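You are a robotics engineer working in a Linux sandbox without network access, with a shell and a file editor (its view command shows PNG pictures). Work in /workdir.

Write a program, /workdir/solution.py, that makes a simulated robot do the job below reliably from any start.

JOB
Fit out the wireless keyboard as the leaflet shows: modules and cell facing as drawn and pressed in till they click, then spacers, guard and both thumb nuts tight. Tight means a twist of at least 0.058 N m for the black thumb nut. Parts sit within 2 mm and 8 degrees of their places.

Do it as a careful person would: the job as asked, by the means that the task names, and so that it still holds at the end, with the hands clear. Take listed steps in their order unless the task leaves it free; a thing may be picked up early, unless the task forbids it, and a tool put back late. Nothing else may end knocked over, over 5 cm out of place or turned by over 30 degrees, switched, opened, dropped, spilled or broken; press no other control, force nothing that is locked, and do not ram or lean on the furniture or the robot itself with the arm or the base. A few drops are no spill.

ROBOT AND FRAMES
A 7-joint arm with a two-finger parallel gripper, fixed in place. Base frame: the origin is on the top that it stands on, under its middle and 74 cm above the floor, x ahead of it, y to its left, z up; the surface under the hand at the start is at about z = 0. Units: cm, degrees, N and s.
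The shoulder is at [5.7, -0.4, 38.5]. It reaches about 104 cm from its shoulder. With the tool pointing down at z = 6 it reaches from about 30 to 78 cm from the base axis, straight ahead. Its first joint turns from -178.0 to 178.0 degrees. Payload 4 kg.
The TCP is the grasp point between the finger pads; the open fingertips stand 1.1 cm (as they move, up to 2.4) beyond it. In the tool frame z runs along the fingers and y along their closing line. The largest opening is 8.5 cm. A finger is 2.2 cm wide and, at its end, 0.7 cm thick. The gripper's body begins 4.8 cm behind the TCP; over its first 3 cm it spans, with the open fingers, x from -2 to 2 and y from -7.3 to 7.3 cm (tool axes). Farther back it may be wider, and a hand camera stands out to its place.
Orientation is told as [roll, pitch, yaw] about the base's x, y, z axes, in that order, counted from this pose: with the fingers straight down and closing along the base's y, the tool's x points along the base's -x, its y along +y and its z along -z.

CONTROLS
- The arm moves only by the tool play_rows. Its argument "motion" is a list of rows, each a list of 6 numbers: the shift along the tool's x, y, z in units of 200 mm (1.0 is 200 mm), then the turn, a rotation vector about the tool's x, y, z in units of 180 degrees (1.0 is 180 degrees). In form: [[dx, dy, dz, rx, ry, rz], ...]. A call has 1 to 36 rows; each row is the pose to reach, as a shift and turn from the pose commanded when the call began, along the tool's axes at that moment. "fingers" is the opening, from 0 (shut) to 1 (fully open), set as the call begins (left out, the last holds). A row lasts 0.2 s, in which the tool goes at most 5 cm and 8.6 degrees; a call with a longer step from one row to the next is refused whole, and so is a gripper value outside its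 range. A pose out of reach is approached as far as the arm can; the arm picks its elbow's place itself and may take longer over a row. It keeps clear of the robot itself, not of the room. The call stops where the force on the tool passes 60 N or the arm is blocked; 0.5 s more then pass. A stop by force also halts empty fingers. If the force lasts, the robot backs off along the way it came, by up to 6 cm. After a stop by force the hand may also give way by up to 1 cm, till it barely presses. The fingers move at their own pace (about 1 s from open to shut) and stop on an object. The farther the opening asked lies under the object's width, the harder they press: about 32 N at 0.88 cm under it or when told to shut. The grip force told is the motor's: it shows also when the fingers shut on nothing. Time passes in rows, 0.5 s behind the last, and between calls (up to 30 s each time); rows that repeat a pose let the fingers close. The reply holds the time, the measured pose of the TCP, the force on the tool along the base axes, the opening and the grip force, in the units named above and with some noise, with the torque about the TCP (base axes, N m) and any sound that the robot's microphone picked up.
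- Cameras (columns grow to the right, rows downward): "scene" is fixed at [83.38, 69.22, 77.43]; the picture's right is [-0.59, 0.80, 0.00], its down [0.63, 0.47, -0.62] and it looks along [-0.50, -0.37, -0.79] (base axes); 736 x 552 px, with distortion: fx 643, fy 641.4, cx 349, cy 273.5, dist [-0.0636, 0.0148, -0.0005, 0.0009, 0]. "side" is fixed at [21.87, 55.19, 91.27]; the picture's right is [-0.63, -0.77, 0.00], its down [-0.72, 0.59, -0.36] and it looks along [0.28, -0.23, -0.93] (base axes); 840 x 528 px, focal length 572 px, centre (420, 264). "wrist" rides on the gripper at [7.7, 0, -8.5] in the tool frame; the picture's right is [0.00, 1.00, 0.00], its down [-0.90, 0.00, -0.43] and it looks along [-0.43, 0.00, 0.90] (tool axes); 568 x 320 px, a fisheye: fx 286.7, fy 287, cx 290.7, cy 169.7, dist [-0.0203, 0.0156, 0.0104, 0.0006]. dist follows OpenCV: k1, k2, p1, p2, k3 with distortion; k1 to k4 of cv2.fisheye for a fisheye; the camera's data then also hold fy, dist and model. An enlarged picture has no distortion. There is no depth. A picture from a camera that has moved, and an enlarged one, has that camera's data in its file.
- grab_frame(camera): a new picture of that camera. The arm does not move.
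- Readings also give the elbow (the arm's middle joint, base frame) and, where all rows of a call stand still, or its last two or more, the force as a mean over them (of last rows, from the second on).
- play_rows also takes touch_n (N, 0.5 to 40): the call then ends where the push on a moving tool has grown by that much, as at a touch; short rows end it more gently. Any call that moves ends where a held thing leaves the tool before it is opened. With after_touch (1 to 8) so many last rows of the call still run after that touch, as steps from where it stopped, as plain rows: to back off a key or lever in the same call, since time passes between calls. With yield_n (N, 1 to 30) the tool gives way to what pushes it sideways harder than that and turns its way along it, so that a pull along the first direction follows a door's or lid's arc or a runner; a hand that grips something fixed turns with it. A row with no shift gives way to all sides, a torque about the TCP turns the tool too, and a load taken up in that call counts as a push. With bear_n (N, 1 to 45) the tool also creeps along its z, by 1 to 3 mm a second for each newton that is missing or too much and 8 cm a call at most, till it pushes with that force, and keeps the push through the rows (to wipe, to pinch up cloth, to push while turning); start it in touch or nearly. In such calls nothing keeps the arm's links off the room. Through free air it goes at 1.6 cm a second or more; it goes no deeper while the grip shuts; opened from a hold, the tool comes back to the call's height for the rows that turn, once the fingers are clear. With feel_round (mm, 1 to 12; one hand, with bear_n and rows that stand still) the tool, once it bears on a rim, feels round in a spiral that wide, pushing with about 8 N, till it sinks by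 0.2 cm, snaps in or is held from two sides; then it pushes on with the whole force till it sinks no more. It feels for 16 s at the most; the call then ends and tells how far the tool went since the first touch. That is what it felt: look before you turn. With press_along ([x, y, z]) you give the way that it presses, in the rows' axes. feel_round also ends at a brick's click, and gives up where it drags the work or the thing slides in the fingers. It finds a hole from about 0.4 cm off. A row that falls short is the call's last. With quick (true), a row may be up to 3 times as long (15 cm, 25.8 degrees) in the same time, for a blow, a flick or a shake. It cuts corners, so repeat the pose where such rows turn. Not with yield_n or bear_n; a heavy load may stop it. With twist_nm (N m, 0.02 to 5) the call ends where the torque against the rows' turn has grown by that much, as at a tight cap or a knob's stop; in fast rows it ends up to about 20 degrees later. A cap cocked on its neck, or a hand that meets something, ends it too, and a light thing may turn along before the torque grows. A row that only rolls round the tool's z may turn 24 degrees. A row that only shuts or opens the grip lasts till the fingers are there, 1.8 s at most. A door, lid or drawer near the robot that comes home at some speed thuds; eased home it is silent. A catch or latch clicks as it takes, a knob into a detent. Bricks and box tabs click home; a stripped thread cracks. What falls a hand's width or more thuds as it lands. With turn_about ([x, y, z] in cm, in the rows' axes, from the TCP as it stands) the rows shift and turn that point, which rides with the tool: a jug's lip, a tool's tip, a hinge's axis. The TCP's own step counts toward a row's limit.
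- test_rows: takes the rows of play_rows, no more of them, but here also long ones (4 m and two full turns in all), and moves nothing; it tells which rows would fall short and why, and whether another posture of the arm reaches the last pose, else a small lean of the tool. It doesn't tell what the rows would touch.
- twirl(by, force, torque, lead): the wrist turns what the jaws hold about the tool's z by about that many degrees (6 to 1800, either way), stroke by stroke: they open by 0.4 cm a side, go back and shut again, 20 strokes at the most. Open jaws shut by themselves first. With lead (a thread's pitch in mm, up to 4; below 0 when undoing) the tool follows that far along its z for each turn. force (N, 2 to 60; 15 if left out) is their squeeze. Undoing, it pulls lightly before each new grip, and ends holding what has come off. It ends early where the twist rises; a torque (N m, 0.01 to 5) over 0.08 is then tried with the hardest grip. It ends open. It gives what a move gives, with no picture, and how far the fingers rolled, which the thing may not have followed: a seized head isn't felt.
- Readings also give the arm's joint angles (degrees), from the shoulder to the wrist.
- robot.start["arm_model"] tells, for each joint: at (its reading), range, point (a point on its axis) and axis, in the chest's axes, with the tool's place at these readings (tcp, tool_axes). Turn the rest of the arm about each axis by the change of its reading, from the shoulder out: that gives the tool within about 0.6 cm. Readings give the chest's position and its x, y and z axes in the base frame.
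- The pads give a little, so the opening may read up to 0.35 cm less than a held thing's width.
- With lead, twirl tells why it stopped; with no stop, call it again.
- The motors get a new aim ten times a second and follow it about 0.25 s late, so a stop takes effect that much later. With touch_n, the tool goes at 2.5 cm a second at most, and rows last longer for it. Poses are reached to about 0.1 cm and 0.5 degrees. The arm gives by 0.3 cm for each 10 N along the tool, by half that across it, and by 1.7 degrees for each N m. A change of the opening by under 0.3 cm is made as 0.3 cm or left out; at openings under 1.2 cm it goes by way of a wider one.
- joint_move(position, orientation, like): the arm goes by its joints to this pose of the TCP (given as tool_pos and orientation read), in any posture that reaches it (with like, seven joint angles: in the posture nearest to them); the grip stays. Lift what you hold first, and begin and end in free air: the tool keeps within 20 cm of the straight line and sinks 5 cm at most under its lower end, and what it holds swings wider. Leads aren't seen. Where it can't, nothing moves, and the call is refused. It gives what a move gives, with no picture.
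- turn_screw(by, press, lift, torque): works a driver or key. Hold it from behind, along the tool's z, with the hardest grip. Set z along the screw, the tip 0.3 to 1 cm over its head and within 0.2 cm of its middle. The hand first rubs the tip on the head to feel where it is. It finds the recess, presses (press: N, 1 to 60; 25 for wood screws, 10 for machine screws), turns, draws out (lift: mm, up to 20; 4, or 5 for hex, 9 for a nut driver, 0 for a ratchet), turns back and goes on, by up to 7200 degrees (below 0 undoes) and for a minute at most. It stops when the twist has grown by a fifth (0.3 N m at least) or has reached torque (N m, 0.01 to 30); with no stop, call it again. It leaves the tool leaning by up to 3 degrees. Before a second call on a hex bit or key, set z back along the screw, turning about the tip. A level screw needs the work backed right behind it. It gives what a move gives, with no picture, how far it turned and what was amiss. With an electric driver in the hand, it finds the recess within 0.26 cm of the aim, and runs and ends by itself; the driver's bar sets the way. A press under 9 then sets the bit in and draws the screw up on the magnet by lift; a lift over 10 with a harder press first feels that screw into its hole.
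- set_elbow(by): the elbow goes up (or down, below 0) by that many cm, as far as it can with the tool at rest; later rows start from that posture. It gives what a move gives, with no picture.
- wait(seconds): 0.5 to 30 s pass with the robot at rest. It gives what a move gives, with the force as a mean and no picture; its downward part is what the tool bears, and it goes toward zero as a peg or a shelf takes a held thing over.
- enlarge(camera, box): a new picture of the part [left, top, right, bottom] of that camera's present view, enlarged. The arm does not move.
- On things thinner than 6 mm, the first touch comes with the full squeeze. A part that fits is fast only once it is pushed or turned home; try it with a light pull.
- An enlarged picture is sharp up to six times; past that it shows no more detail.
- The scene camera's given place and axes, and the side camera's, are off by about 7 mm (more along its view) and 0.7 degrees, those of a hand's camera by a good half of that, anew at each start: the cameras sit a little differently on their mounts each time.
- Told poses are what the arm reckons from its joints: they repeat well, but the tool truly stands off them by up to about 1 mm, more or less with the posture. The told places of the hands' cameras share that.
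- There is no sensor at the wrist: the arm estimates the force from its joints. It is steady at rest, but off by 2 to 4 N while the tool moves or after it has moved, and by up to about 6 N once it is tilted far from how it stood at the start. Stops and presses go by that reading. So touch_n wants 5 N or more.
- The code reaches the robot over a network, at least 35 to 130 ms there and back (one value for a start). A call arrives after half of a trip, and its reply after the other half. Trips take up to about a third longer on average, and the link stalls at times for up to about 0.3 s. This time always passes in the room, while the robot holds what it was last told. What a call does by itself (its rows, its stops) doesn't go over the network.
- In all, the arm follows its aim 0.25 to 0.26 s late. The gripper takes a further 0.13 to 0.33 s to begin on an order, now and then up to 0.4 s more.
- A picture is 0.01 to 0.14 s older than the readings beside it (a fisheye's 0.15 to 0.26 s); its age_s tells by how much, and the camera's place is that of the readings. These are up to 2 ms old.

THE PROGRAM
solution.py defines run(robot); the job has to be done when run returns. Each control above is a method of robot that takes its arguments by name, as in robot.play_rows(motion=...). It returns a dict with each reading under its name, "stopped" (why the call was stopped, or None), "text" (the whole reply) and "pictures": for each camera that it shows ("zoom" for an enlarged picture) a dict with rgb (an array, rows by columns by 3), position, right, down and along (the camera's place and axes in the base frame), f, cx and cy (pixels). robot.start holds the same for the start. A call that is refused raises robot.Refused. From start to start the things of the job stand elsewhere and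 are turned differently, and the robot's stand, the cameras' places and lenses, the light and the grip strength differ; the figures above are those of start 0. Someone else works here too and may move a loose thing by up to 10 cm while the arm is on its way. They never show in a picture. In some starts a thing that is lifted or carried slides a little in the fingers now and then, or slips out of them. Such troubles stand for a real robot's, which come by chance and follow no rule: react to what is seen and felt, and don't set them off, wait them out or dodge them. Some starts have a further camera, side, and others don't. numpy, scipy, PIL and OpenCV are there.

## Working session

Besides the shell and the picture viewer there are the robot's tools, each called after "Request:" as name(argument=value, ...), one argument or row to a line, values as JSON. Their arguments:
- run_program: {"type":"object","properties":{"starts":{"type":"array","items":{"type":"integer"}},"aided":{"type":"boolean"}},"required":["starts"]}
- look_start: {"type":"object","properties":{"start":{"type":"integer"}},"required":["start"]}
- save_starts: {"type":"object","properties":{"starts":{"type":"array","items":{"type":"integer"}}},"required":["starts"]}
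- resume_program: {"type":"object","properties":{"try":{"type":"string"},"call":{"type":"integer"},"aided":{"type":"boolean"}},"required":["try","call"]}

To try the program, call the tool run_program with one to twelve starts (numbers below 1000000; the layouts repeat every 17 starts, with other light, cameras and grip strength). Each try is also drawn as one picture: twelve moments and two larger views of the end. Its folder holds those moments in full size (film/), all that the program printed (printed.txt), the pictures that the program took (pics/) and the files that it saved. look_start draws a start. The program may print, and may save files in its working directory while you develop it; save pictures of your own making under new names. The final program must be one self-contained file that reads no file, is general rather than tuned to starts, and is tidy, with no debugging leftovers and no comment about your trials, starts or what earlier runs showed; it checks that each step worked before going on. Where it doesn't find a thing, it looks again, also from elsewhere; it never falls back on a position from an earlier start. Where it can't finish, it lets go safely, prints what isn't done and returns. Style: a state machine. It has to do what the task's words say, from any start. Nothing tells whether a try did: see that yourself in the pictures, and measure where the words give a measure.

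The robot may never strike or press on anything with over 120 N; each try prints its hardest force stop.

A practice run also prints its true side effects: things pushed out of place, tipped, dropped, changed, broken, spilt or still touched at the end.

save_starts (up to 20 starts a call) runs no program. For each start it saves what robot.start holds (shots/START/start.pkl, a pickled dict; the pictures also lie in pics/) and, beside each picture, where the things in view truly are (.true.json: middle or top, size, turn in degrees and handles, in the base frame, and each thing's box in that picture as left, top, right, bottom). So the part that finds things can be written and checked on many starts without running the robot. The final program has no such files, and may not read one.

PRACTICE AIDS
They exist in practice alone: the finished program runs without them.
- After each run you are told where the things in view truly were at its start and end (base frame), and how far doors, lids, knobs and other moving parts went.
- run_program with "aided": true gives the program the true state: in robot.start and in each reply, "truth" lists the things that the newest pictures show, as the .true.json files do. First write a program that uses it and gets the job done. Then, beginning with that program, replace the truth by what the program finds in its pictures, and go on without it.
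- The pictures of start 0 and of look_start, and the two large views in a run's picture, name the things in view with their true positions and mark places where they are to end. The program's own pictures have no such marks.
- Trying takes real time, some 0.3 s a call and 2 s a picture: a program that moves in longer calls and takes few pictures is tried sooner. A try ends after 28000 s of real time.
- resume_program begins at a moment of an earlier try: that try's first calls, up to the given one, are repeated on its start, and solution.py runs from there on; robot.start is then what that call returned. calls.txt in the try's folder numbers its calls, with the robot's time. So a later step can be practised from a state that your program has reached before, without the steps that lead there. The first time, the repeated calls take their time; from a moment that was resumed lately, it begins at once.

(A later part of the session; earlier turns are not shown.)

View /workdir/v/sc0.png

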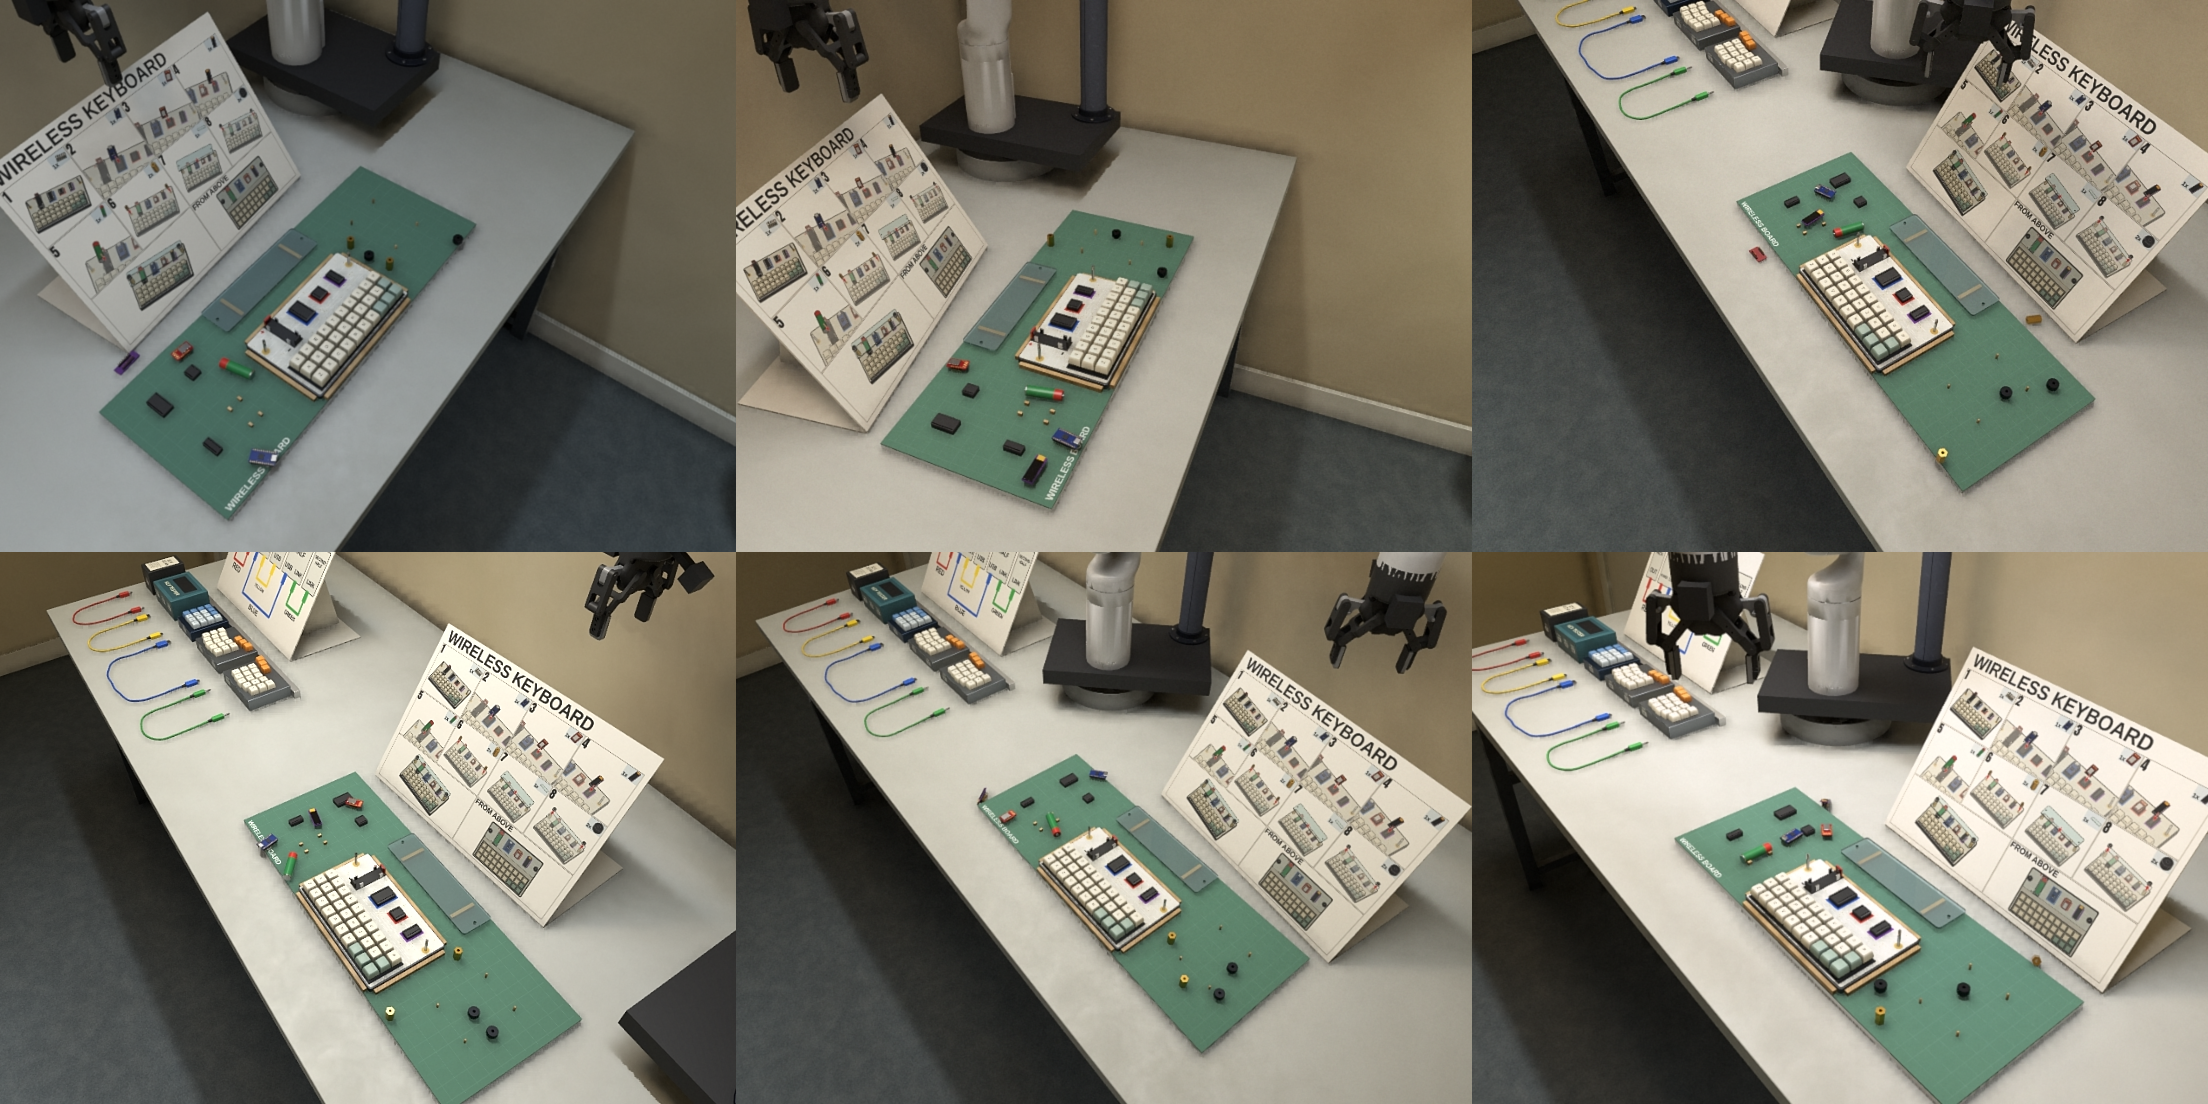

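View /workdir/v/sc1.png

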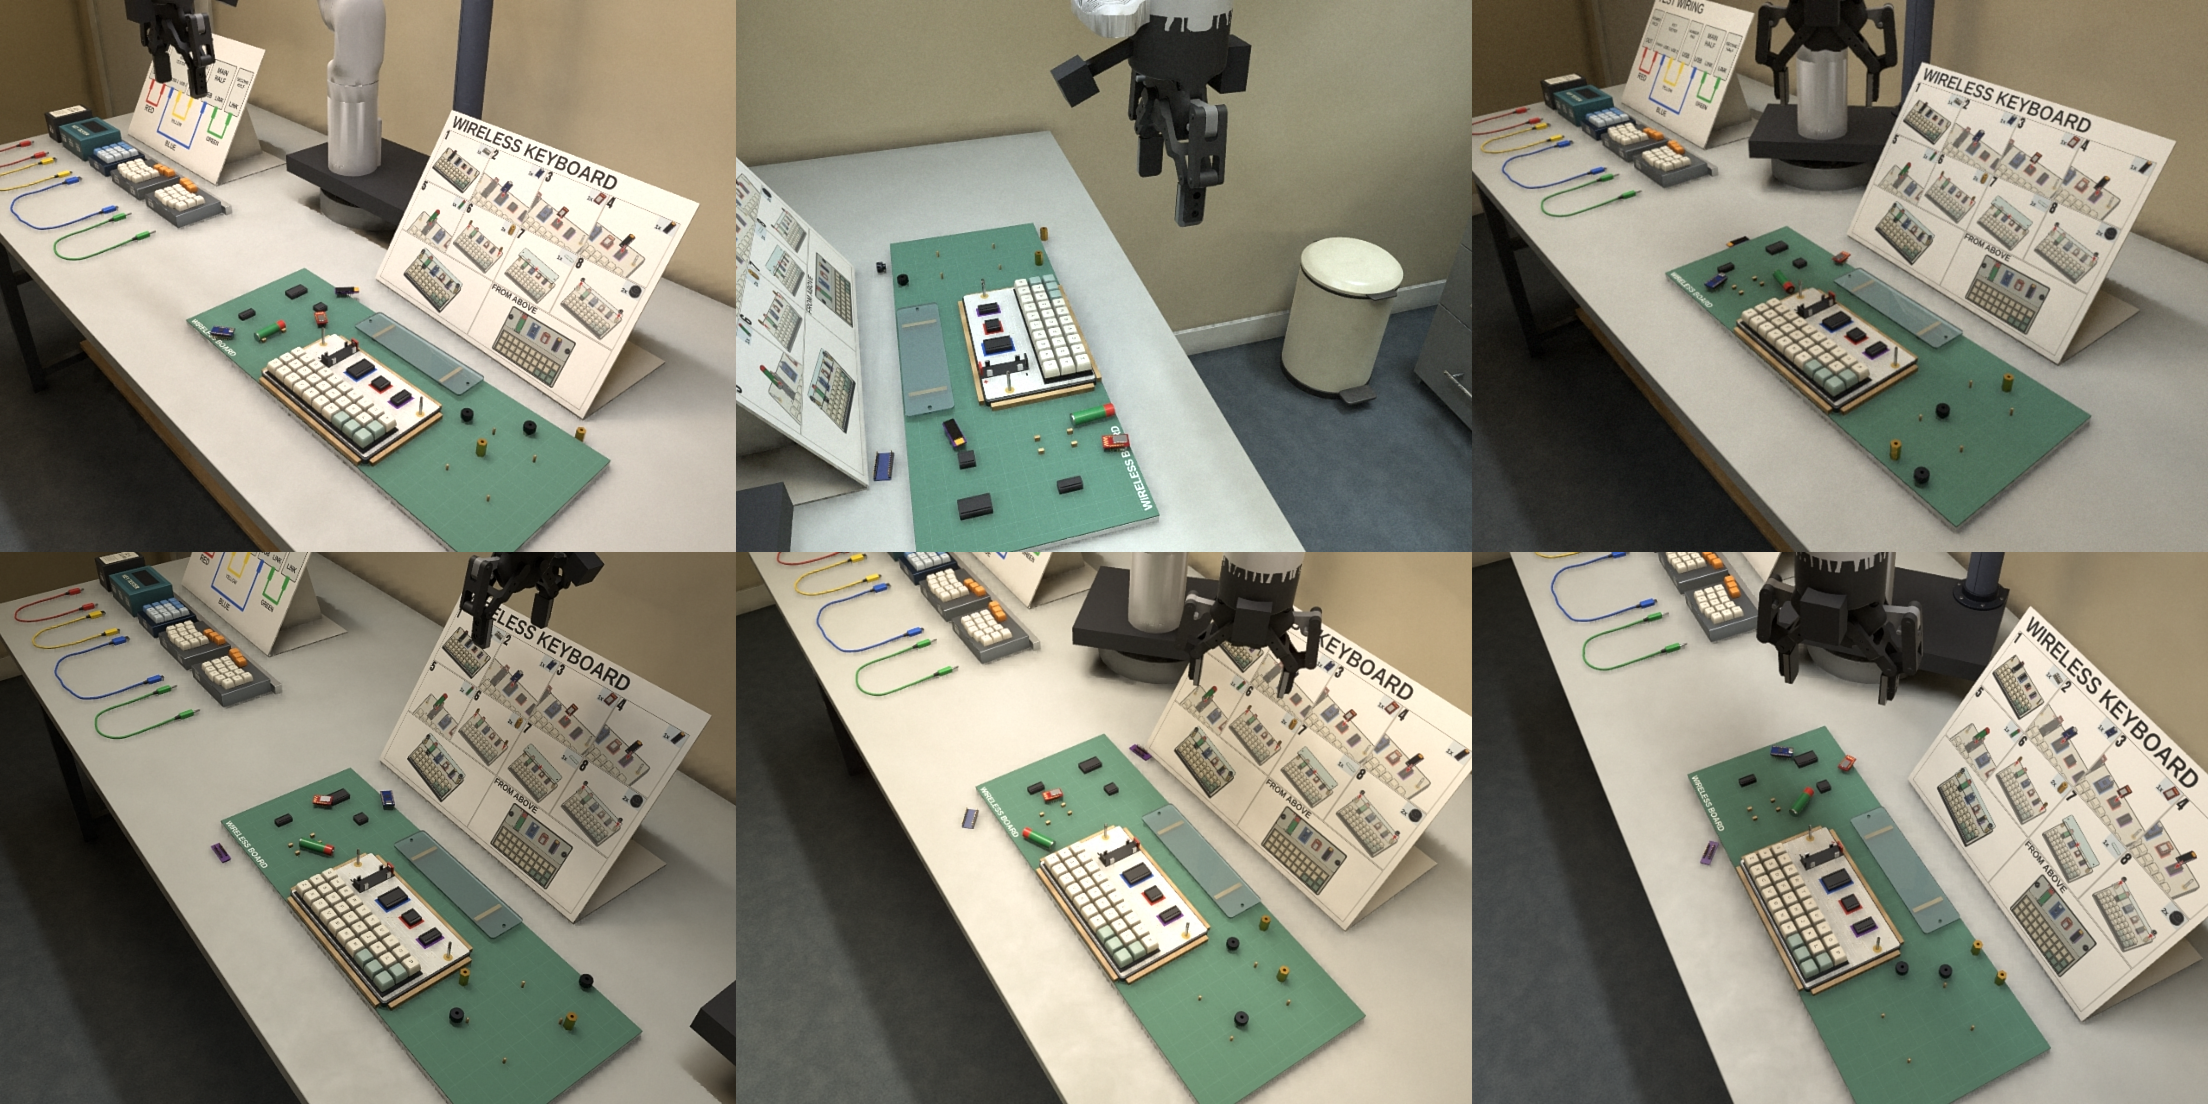

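View /workdir/v/sc2.png

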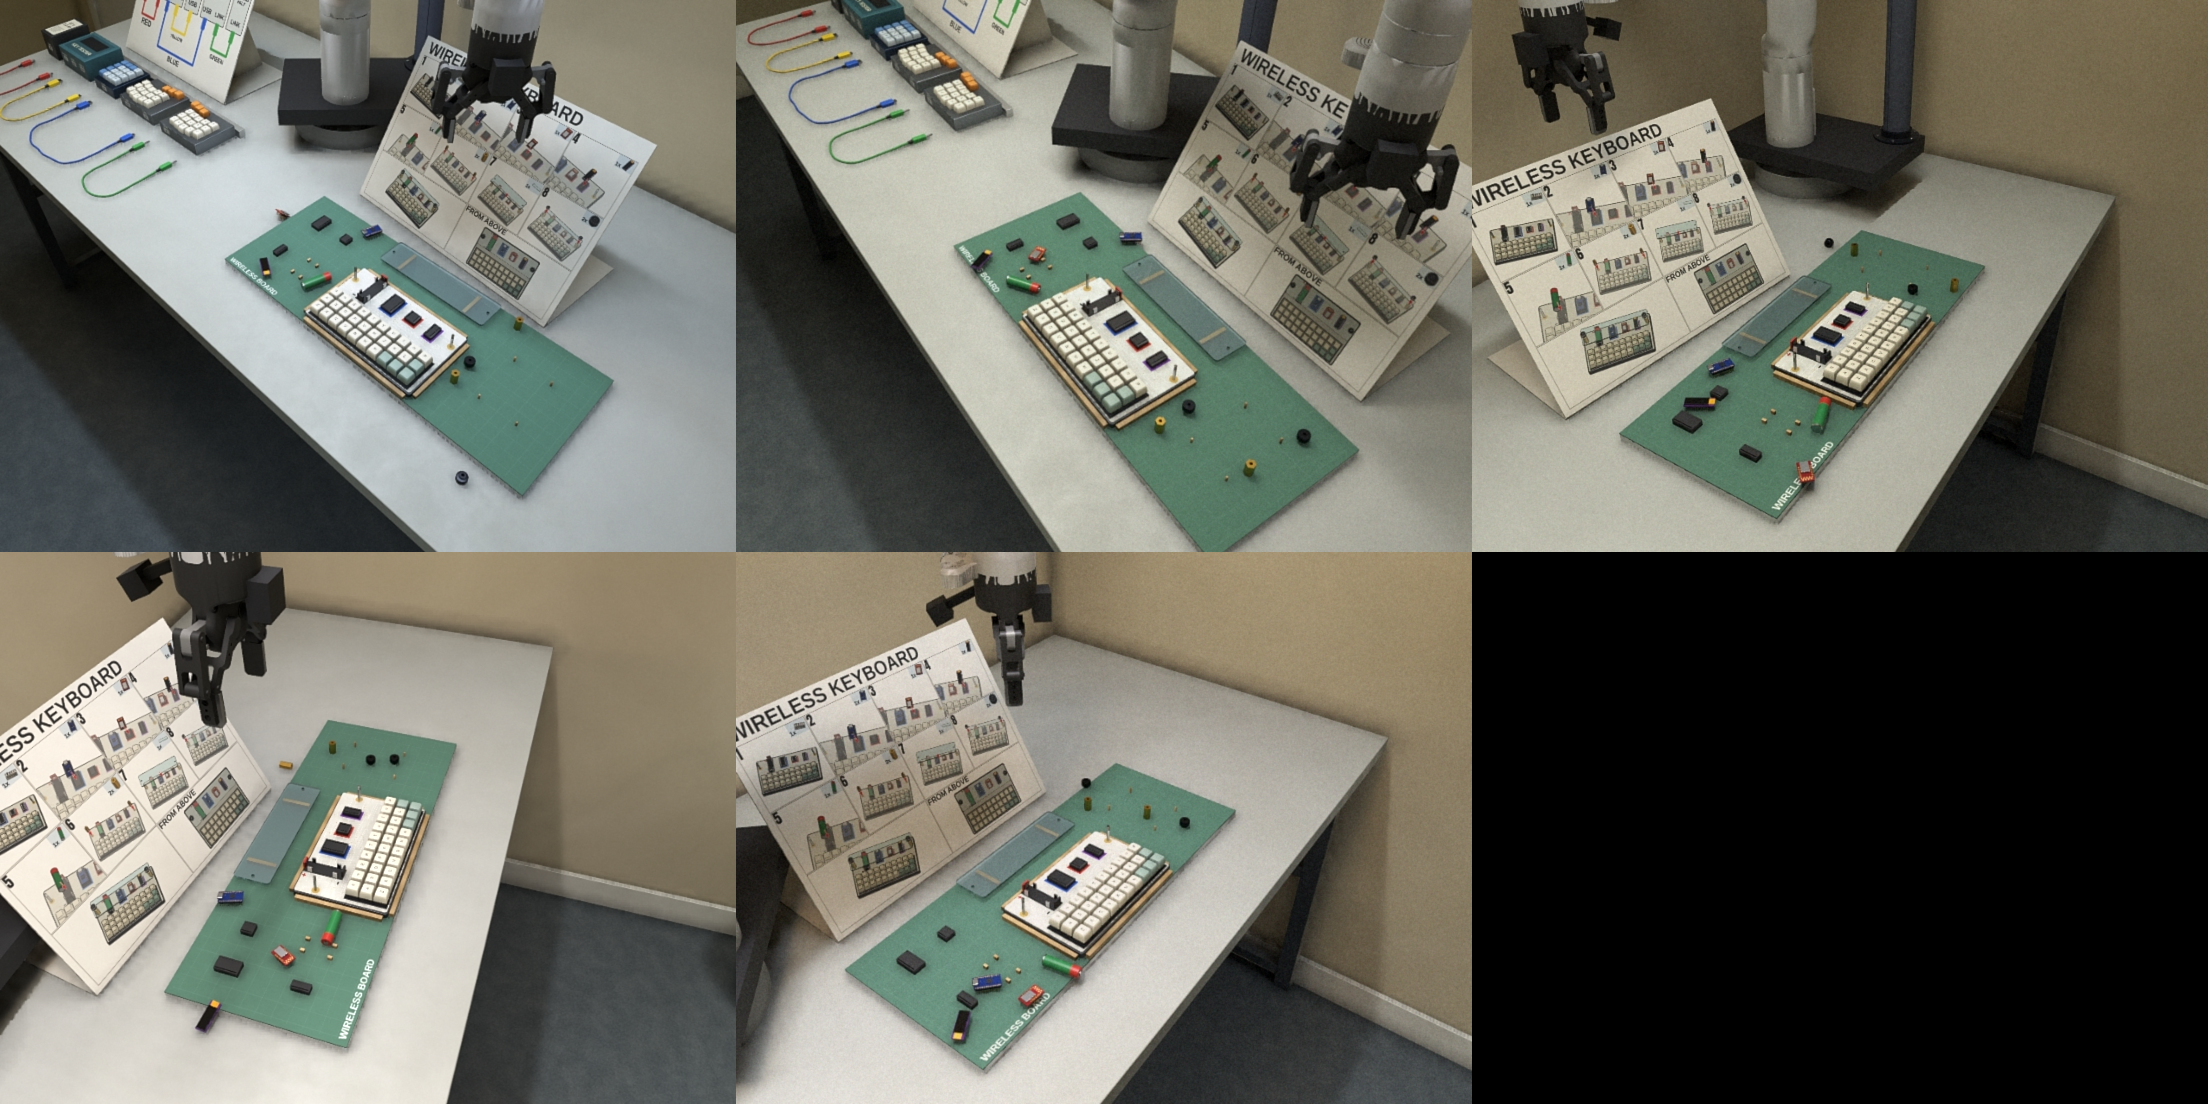

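Request:
save_starts(
  starts=[17,18,19,20,21,22,23,24,25,26,27,28,29,30,31,32,33,34,35,36],
)

```text
shots/17: start.pkl, pics/000_scene.true.json, pics/000_wrist.true.json, pics/000_side.true.json
shots/18: start.pkl, pics/000_scene.true.json, pics/000_wrist.true.json, pics/000_side.true.json
shots/19: start.pkl, pics/000_scene.true.json, pics/000_wrist.true.json, pics/000_side.true.json
shots/20: start.pkl, pics/000_scene.true.json, pics/000_wrist.true.json, pics/000_side.true.json
shots/21: start.pkl, pics/000_scene.true.json, pics/000_wrist.true.json, pics/000_side.true.json
shots/22: start.pkl, pics/000_scene.true.json, pics/000_wrist.true.json, pics/000_side.true.json
shots/23: start.pkl, pics/000_scene.true.json, pics/000_wrist.true.json, pics/000_side.true.json
shots/24: start.pkl, pics/000_scene.true.json, pics/000_wrist.true.json, pics/000_side.true.json
shots/25: start.pkl, pics/000_scene.true.json, pics/000_wrist.true.json, pics/000_side.true.json
shots/26: start.pkl, pics/000_scene.true.json, pics/000_wrist.true.json, pics/000_side.true.json
shots/27: start.pkl, pics/000_scene.true.json, pics/000_wrist.true.json, pics/000_side.true.json
shots/28: start.pkl, pics/000_scene.true.json, pics/000_wrist.true.json, pics/000_side.true.json
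shots/29: start.pkl, pics/000_scene.true.json, pics/000_wrist.true.json, pics/000_side.true.json
shots/30: start.pkl, pics/000_scene.true.json, pics/000_wrist.true.json, pics/000_side.true.json
shots/31: start.pkl, pics/000_scene.true.json, pics/000_wrist.true.json, pics/000_side.true.json
shots/32: start.pkl, pics/000_scene.true.json, pics/000_wrist.true.json, pics/000_side.true.json
shots/33: start.pkl, pics/000_scene.true.json, pics/000_wrist.true.json, pics/000_side.true.json
shots/34: start.pkl, pics/000_scene.true.json, pics/000_wrist.true.json, pics/000_side.true.json
shots/35: start.pkl, pics/000_scene.true.json, pics/000_wrist.true.json, pics/000_side.true.json
shots/36: start.pkl, pics/000_scene.true.json, pics/000_wrist.true.json, pics/000_side.true.json
```

```bash
cd /workdir; cat > solution.py <<'EOF'
import numpy as np, cv2, pickle
def run(robot):
    k=0
    for box in ([420,70,740,380],[440,90,580,200],[500,110,640,220],[560,140,700,250],[600,160,740,270],[410,150,550,260],[470,180,610,290],[530,220,670,330],[320,240,490,370],[380,205,520,315]):
        r=robot.enlarge(camera='scene',box=[box[0],box[1],min(box[2],735),box[3]])
        p=r['pictures']['zoom']
        print(k,{a:(b if a!='rgb' else b.shape) for a,b in p.items()}, r['text'])
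        k+=1
EOF
```

```text
(no output)
```

Request:
run_program(
  starts=[3],
  aided=true,
)

```text
start 3: the program ran to its end; ended at 2 s after 10 calls; force stops 0; side effects: none; picture: runs/003_start3/film.png
truly, at the start (base frame, cm): clear guard plate middle [45.0, 24.7, 1.9], turned 180.0 degrees; brass spacer middle [30.2, 43.6, 2.0], turned -84.0 degrees; brass spacer middle [32.7, 30.2, 2.0], turned 75.0 degrees; blue controller module middle [66.5, 43.7, 1.6], turned 13.0 degrees; red radio module middle [66.5, 26.6, 1.6], turned 127.0 degrees; purple display module middle [67.1, 34.2, 1.6], turned -102.0 degrees; green cell middle [60.1, 42.8, 1.7], turned -130.0 degrees; black thumb nut middle [24.4, 33.9, 1.7], turned -14.0 degrees; black thumb nut middle [20.9, 33.6, 1.7], turned 41.0 degrees; leaflet middle [51.7, 7.6, 13.3], turned -176.0 degrees
truly, at the end (base frame, cm): clear guard plate middle [45.0, 24.7, 1.9], turned 180.0 degrees; brass spacer middle [30.2, 43.6, 2.0], turned -84.0 degrees; brass spacer middle [32.7, 30.2, 2.0], turned 75.0 degrees; blue controller module middle [66.5, 43.7, 1.6], turned 13.0 degrees; red radio module middle [66.5, 26.6, 1.6], turned 127.0 degrees; purple display module middle [67.1, 34.2, 1.6], turned -102.0 degrees; green cell middle [60.1, 42.8, 1.7], turned -130.0 degrees; black thumb nut middle [24.4, 33.9, 1.7], turned -14.0 degrees; black thumb nut middle [20.9, 33.6, 1.7], turned 41.0 degrees; leaflet middle [51.7, 7.6, 13.3], turned -176.0 degrees
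: 0.023, 'rgb': (550, 736, 3)} 4.90 times; it has an f, cx and cy of its own
2 {'position': array([-0.26, 67.15, 81.76]), 'right': array([-0.522 , -0.8529,  0.    ]), 'down': array([-0.6338,  0.3879, -0.6692]), 'along': array([ 0.5708, -0.3493, -0.7431]), 'f': 3086.8, 'cx': -723.9, 'cy': 813.1, 'age_s': 0.026, 'rgb': (550, 736, 3)} 4.88 times; it has an f, cx and cy of its own
3 {'position': array([-0.26, 67.15, 81.76]), 'right': array([-0.522 , -0.8529,  0.    ]), 'down': array([-0.6338,  0.3879, -0.6692]), 'along': array([ 0.5708, -0.3493, -0.7431]), 'f': 3084.4, 'cx': -1023.7, 'cy': 665.7, 'age_s': 0.043, 'rgb': (550, 736, 3)} 4.88 times; it has an f, cx and cy of its own
4 {'position': array([-0.26, 67.15, 81.76]), 'right': array([-0.522 , -0.8529,  0.    ]), 'down': array([-0.6338,  0.3879, -0.6692]), 'along': array([ 0.5708, -0.3493, -0.7431]), 'f': 3082.0, 'cx': -1212.3, 'cy': 566.9, 'age_s': 0.026, 'rgb': (550, 736, 3)} 4.88 times; it has an f, cx and cy of its own
5 {'position': array([-0.26, 67.15, 81.76]), 'right': array([-0.522 , -0.8529,  0.    ]), 'down': array([-0.6338,  0.3879, -0.6692]), 'along': array([ 0.5708, -0.3493, -0.7431]), 'f': 3125.7, 'cx': -283.7, 'cy': 617.0, 'age_s': 0.02, 'rgb': (550, 736, 3)} 4.95 times; it has an f, cx and cy of its own
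6 {'position': array([-0.26, 67.15, 81.76]), 'right': array([-0.522 , -0.8529,  0.    ]), 'down': array([-0.6338,  0.3879, -0.6692]), 'along': array([ 0.5708, -0.3493, -0.7431]), 'f': 3120.8, 'cx': -582.5, 'cy': 467.7, 'age_s': 0.036, 'rgb': (550, 736, 3)} 4.94 times; it has an f, cx and cy of its own
7 {'position': array([-0.26, 67.15, 81.76]), 'right': array([-0.522 , -0.8529,  0.    ]), 'down': array([-0.6338,  0.3879, -0.6692]), 'along': array([ 0.5708, -0.3493, -0.7431]), 'f': 3103.7, 'cx': -878.8, 'cy': 267.1, 'age_s': 0.03, 'rgb': (550, 736, 3)} 4.91 times; it has an f, cx and cy of its own
8 {'position': array([-0.26, 67.15, 81.76]), 'right': array([-0.522 , -0.8529,  0.    ]), 'down': array([-0.6338,  0.3879, -0.6692]), 'along': array([ 0.5708, -0.3493, -0.7431]), 'f': 2658.8, 'cx': 131.3, 'cy': 141.5, 'age_s': 0.036, 'rgb': (550, 736, 3)} 4.21 times; it has an f, cx and cy of its own
9 {'position': array([-0.26, 67.15, 81.76]), 'right': array([-0.522 , -0.8529,  0.    ]), 'down': array([-0.6338,  0.3879, -0.6692]), 'along': array([ 0.5708, -0.3493, -0.7431]), 'f': 3140.6, 'cx': -135.9, 'cy': 342.6, 'age_s': 0.029, 'rgb': (550, 736, 3)} 4.97 times; it has an f, cx and cy of its own
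```

```bash
cd /workdir; ls -R runs | head -60; cat runs/003_start3/calls.txt; python3 -c "
import pickle,json
for s in (0,17,34,1,18,35,2,19,36):
    d=pickle.load(open(f'shots/{s}/start.pkl','rb'))
    print('==',s,d['tool_pos'],d['orientation'],d['joint angles'],d['chest position'],list(d['pictures']), d['pictures']['scene']['position'])
    t=json.load(open(f'shots/{s}/pics/000_scene.true.json'))
    print('   ',[(x['name'][:6],x['centre'],x['yaw'],x['tilt']) for x in t['things']])
"
```

```text
runs:
003_start3

runs/003_start3:
calls.txt
film
film.png
pics
printed.txt
solution.py

runs/003_start3/film:
00_0s.png
01_0s.png
02_0s.png
03_0s.png
04_0s.png
05_0s.png
06_2s.png
07_2s.png
08_2s.png
09_2s.png
10_2s.png
11_2s.png

runs/003_start3/pics:
000_scene.json
000_scene.png
000_side.json
000_side.png
000_wrist.json
000_wrist.png
001_zoom.json
001_zoom.png
002_zoom.json
002_zoom.png
003_zoom.json
003_zoom.png
004_zoom.json
004_zoom.png
005_zoom.json
005_zoom.png
006_zoom.json
006_zoom.png
007_zoom.json
007_zoom.png
008_zoom.json
008_zoom.png
009_zoom.json
009_zoom.png
010_zoom.json
010_zoom.png
1 0.1 s enlarge
2 0.3 s enlarge
3 0.4 s enlarge
4 0.6 s enlarge
5 0.7 s enlarge
6 0.9 s enlarge
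7 1.1 s enlarge
8 1.2 s enlarge
9 1.4 s enlarge
10 1.5 s enlarge
== 0 [48.02, 3.17, 31.67] [0.1, 0.0, 0.0] [-38.3, 38.0, -69.8, 97.2, 37.4, 71.9, 140.1] [-0.01, 0.03, 38.46] ['scene', 'wrist', 'side'] [83.38 69.22 77.43]
    [('clear ', [45.0, 24.7, 1.9], 180.0, 0), ('brass ', [31.9, 31.4, 2.0], -162.0, 0), ('brass ', [31.8, 38.6, 2.0], -14.0, 0), ('blue c', [65.9, 43.3, 1.6], 28.0, 0), ('red ra', [61.1, 24.4, 1.6], -95.0, 0), ('purple', [66.6, 18.6, 0.6], 94.0, 180), ('green ', [58.6, 32.2, 1.7], -168.0, 0), ('black ', [21.4, 44.3, 1.7], -78.0, 0), ('black ', [32.2, 35.1, 1.7], 78.0, 0), ('leafle', [45.2, 6.6, 13.3], -176.0, 0), ('green ', [45.0, 33.2, 1.0], 180.0, 0)]
== 17 [15.09, 43.24, 33.82] [0.0, 0.0, 0.0] [72.3, 21.9, -8.0, 92.3, 3.2, 66.0, 98.9] [0.01, -0.0, 38.47] ['scene', 'wrist', 'side'] [95.45 75.42 69.49]
    [('clear ', [45.0, 24.7, 1.9], 180.0, 0), ('brass ', [31.9, 31.4, 2.0], -162.0, 0), ('brass ', [31.8, 38.6, 2.0], -14.0, 0), ('blue c', [65.9, 43.3, 1.6], 28.0, 0), ('red ra', [61.1, 24.4, 1.6], -95.0, 0), ('purple', [66.6, 18.6, 0.6], 94.0, 180), ('green ', [58.6, 32.2, 1.7], -168.0, 0), ('black ', [21.4, 44.3, 1.7], -78.0, 0), ('black ', [32.2, 35.1, 1.7], 78.0, 0), ('wirele', [45.0, 37.4, 3.0], 180.0, 0)]
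== 34 [14.01, 44.68, 34.04] [0.0, 0.0, 0.0] [75.0, 23.3, -6.8, 89.7, 2.9, 67.2, 97.7] [0.0, -0.0, 38.46] ['scene', 'wrist', 'side'] [88.77 84.42 68.28]
    [('clear ', [45.0, 24.7, 1.9], 180.0, 0), ('brass ', [31.9, 31.4, 2.0], -162.0, 0), ('brass ', [31.8, 38.6, 2.0], -14.0, 0), ('blue c', [65.9, 43.3, 1.6], 28.0, 0), ('red ra', [61.1, 24.4, 1.6], -95.0, 0), ('purple', [66.6, 18.6, 0.6], 94.0, 180), ('green ', [58.6, 32.2, 1.7], -168.0, 0), ('black ', [21.4, 44.3, 1.7], -78.0, 0), ('black ', [32.2, 35.1, 1.7], 78.0, 0), ('wirele', [45.0, 37.4, 3.0], 180.0, 0)]
== 1 [53.99, 6.08, 36.3] [0.0, -0.1, 0.0] [-26.2, 38.6, -61.6, 79.7, 33.8, 81.2, 145.1] [-0.0, 0.0, 38.49] ['scene', 'wrist', 'side'] [111.39  64.6   65.75]
    [('clear ', [45.0, 24.7, 1.9], 180.0, 0), ('brass ', [27.9, 22.9, 2.0], 25.0, 0), ('brass ', [20.6, 41.6, 2.0], 60.0, 0), ('blue c', [65.1, 42.6, 1.6], -6.0, 0), ('red ra', [59.3, 23.9, 1.6], 10.0, 0), ('purple', [70.6, 41.0, 1.6], 88.0, 0), ('green ', [59.4, 36.9, 1.7], 11.0, 0), ('black ', [29.1, 43.0, 1.7], 169.0, 0), ('black ', [21.6, 32.4, 1.7], 159.0, 0), ('leafle', [53.6, 6.2, 13.3], -171.0, 0)]
== 18 [17.1, 46.87, 32.15] [0.1, 0.0, 0.0] [72.8, 27.7, -5.7, 86.3, 2.8, 66.1, 101.0] [-0.01, -0.01, 38.48] ['scene', 'wrist', 'side'] [94.11 76.8  75.58]
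    [('clear ', [45.0, 24.7, 1.9], 180.0, 0), ('brass ', [27.9, 22.9, 2.0], 25.0, 0), ('brass ', [20.6, 41.6, 2.0], 60.0, 0), ('blue c', [65.1, 42.6, 1.6], -6.0, 0), ('red ra', [59.3, 23.9, 1.6], 10.0, 0), ('purple', [70.6, 41.0, 1.6], 88.0, 0), ('green ', [59.4, 36.9, 1.7], 11.0, 0), ('black ', [29.1, 43.0, 1.7], 169.0, 0), ('black ', [21.6, 32.4, 1.7], 159.0, 0), ('wirele', [45.0, 37.4, 3.0], 180.0, 0), ('green ', [45.0, 33.2, 1.0], 180.0, 0)]
== 35 [23.83, 42.3, 26.55] [0.0, 0.0, 0.0] [62.5, 28.8, -6.6, 96.1, 3.9, 55.3, 109.5] [-0.01, 0.01, 38.49] ['scene', 'wrist', 'side'] [100.16  69.21  74.35]
    [('clear ', [45.0, 24.7, 1.9], 180.0, 0), ('brass ', [27.9, 22.9, 2.0], 25.0, 0), ('brass ', [20.6, 41.6, 2.0], 60.0, 0), ('blue c', [65.1, 42.6, 1.6], -6.0, 0), ('red ra', [59.3, 23.9, 1.6], 10.0, 0), ('purple', [70.6, 41.0, 1.6], 88.0, 0), ('green ', [59.4, 36.9, 1.7], 11.0, 0), ('black ', [29.1, 43.0, 1.7], 169.0, 0), ('black ', [21.6, 32.4, 1.7], 159.0, 0), ('wirele', [45.0, 37.4, 3.0], 180.0, 0), ('green ', [45.0, 33.2, 1.0], 180.0, 0)]
== 2 [40.52, 12.37, 29.57] [0.0, 0.0, 0.0] [-17.2, 22.7, -48.8, 109.3, 20.3, 56.9, 139.3] [-0.01, -0.01, 38.49] ['scene', 'wrist', 'side'] [114.71  10.37  79.3 ]
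    [('clear ', [49.3, 14.4, 1.9], 45.0, 0), ('brass ', [56.1, 28.6, 0.5], 21.0, 90), ('brass ', [80.4, 17.6, 2.0], 76.0, 0), ('blue c', [38.3, -6.3, 1.6], 161.0, 0), ('red ra', [52.7, -13.8, 0.6], 138.0, 180), ('purple', [44.6, -6.9, 1.6], 55.0, 0), ('green ', [45.8, -0.8, 1.7], -146.0, 0), ('black ', [67.2, 31.1, 1.7], -34.0, 0), ('black ', [69.8, 25.0, 1.7], -58.0, 0), ('leafle', [37.0, 27.3, 13.3], 43.0, 0), ('green ', [55.3, 8.4, 1.0], 45.0, 0), ('wirele', [58.3, 5.4, 3.0], 45.0, 0)]
== 19 [40.61, 15.31, 34.33] [0.0, 0.1, 0.0] [-10.9, 19.0, -45.3, 102.1, 14.7, 65.1, 140.9] [-0.01, 0.01, 38.48] ['scene', 'wrist', 'side'] [ 44.33 -66.09  57.4 ]
    [('clear ', [49.3, 14.4, 1.9], 45.0, 0), ('brass ', [56.1, 28.6, 0.5], 21.0, 90), ('brass ', [80.4, 17.6, 2.0], 76.0, 0), ('blue c', [38.3, -6.3, 1.6], 161.0, 0), ('red ra', [52.7, -13.8, 0.6], 138.0, 180), ('purple', [44.6, -6.9, 1.6], 55.0, 0), ('green ', [45.8, -0.8, 1.7], -146.0, 0), ('black ', [67.2, 31.0, 1.7], -34.0, 0), ('black ', [69.8, 25.0, 1.7], -58.0, 0), ('leafle', [37.0, 27.3, 13.3], 43.0, 0), ('green ', [55.3, 8.3, 1.0], 45.0, 0), ('wirele', [58.3, 5.4, 3.0], 45.0, 0)]
== 36 [53.9, 7.08, 30.19] [0.1, -0.1, 0.0] [-25.2, 42.5, -60.3, 86.6, 37.8, 73.1, 140.3] [-0.0, 0.0, 38.47] ['scene', 'wrist', 'side'] [ 25.75 -56.    60.47]
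    [('clear ', [49.3, 14.4, 1.9], 45.0, 0), ('brass ', [56.1, 28.6, 0.5], 21.0, 90), ('brass ', [80.4, 17.6, 2.0], 76.0, 0), ('blue c', [38.3, -6.3, 1.6], 161.0, 0), ('red ra', [52.7, -13.8, 0.6], 138.0, 180), ('purple', [44.6, -6.9, 1.6], 55.0, 0), ('green ', [45.8, -0.8, 1.7], -146.0, 0), ('black ', [67.2, 31.1, 1.7], -34.0, 0), ('black ', [69.8, 25.0, 1.7], -58.0, 0), ('wirele', [58.3, 5.4, 3.0], 45.0, 0), ('green ', [55.3, 8.4, 1.0], 45.0, 0), ('leafle', [37.0, 27.3, 13.3], 43.0, 0)]
```

View /workdir/runs/003_start3/pics/001_zoom.png

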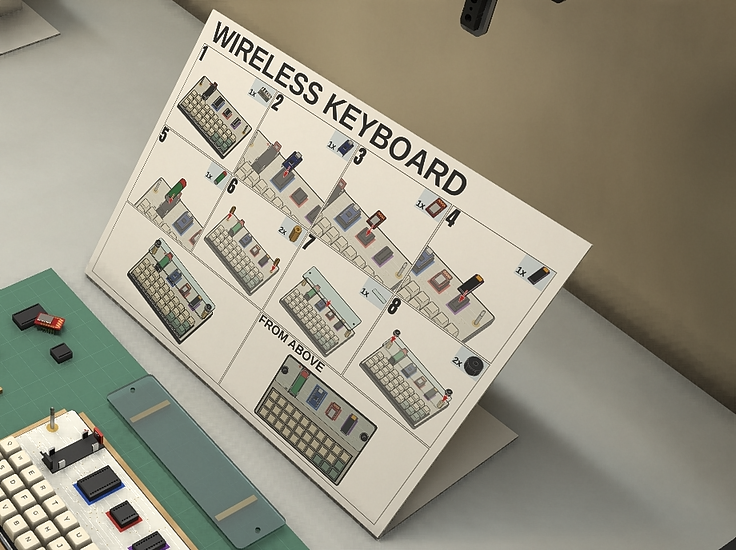

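```bash
cd /workdir; python3 -c "
import cv2,numpy as np
L=[cv2.imread(f'runs/003_start3/pics/{i:03d}_zoom.png') for i in (2,3,4,6,7,8)]
cv2.imwrite('v/a.png',np.vstack([np.hstack(L[:3]),np.hstack(L[3:])]))
"
```

```text
(no output)
```

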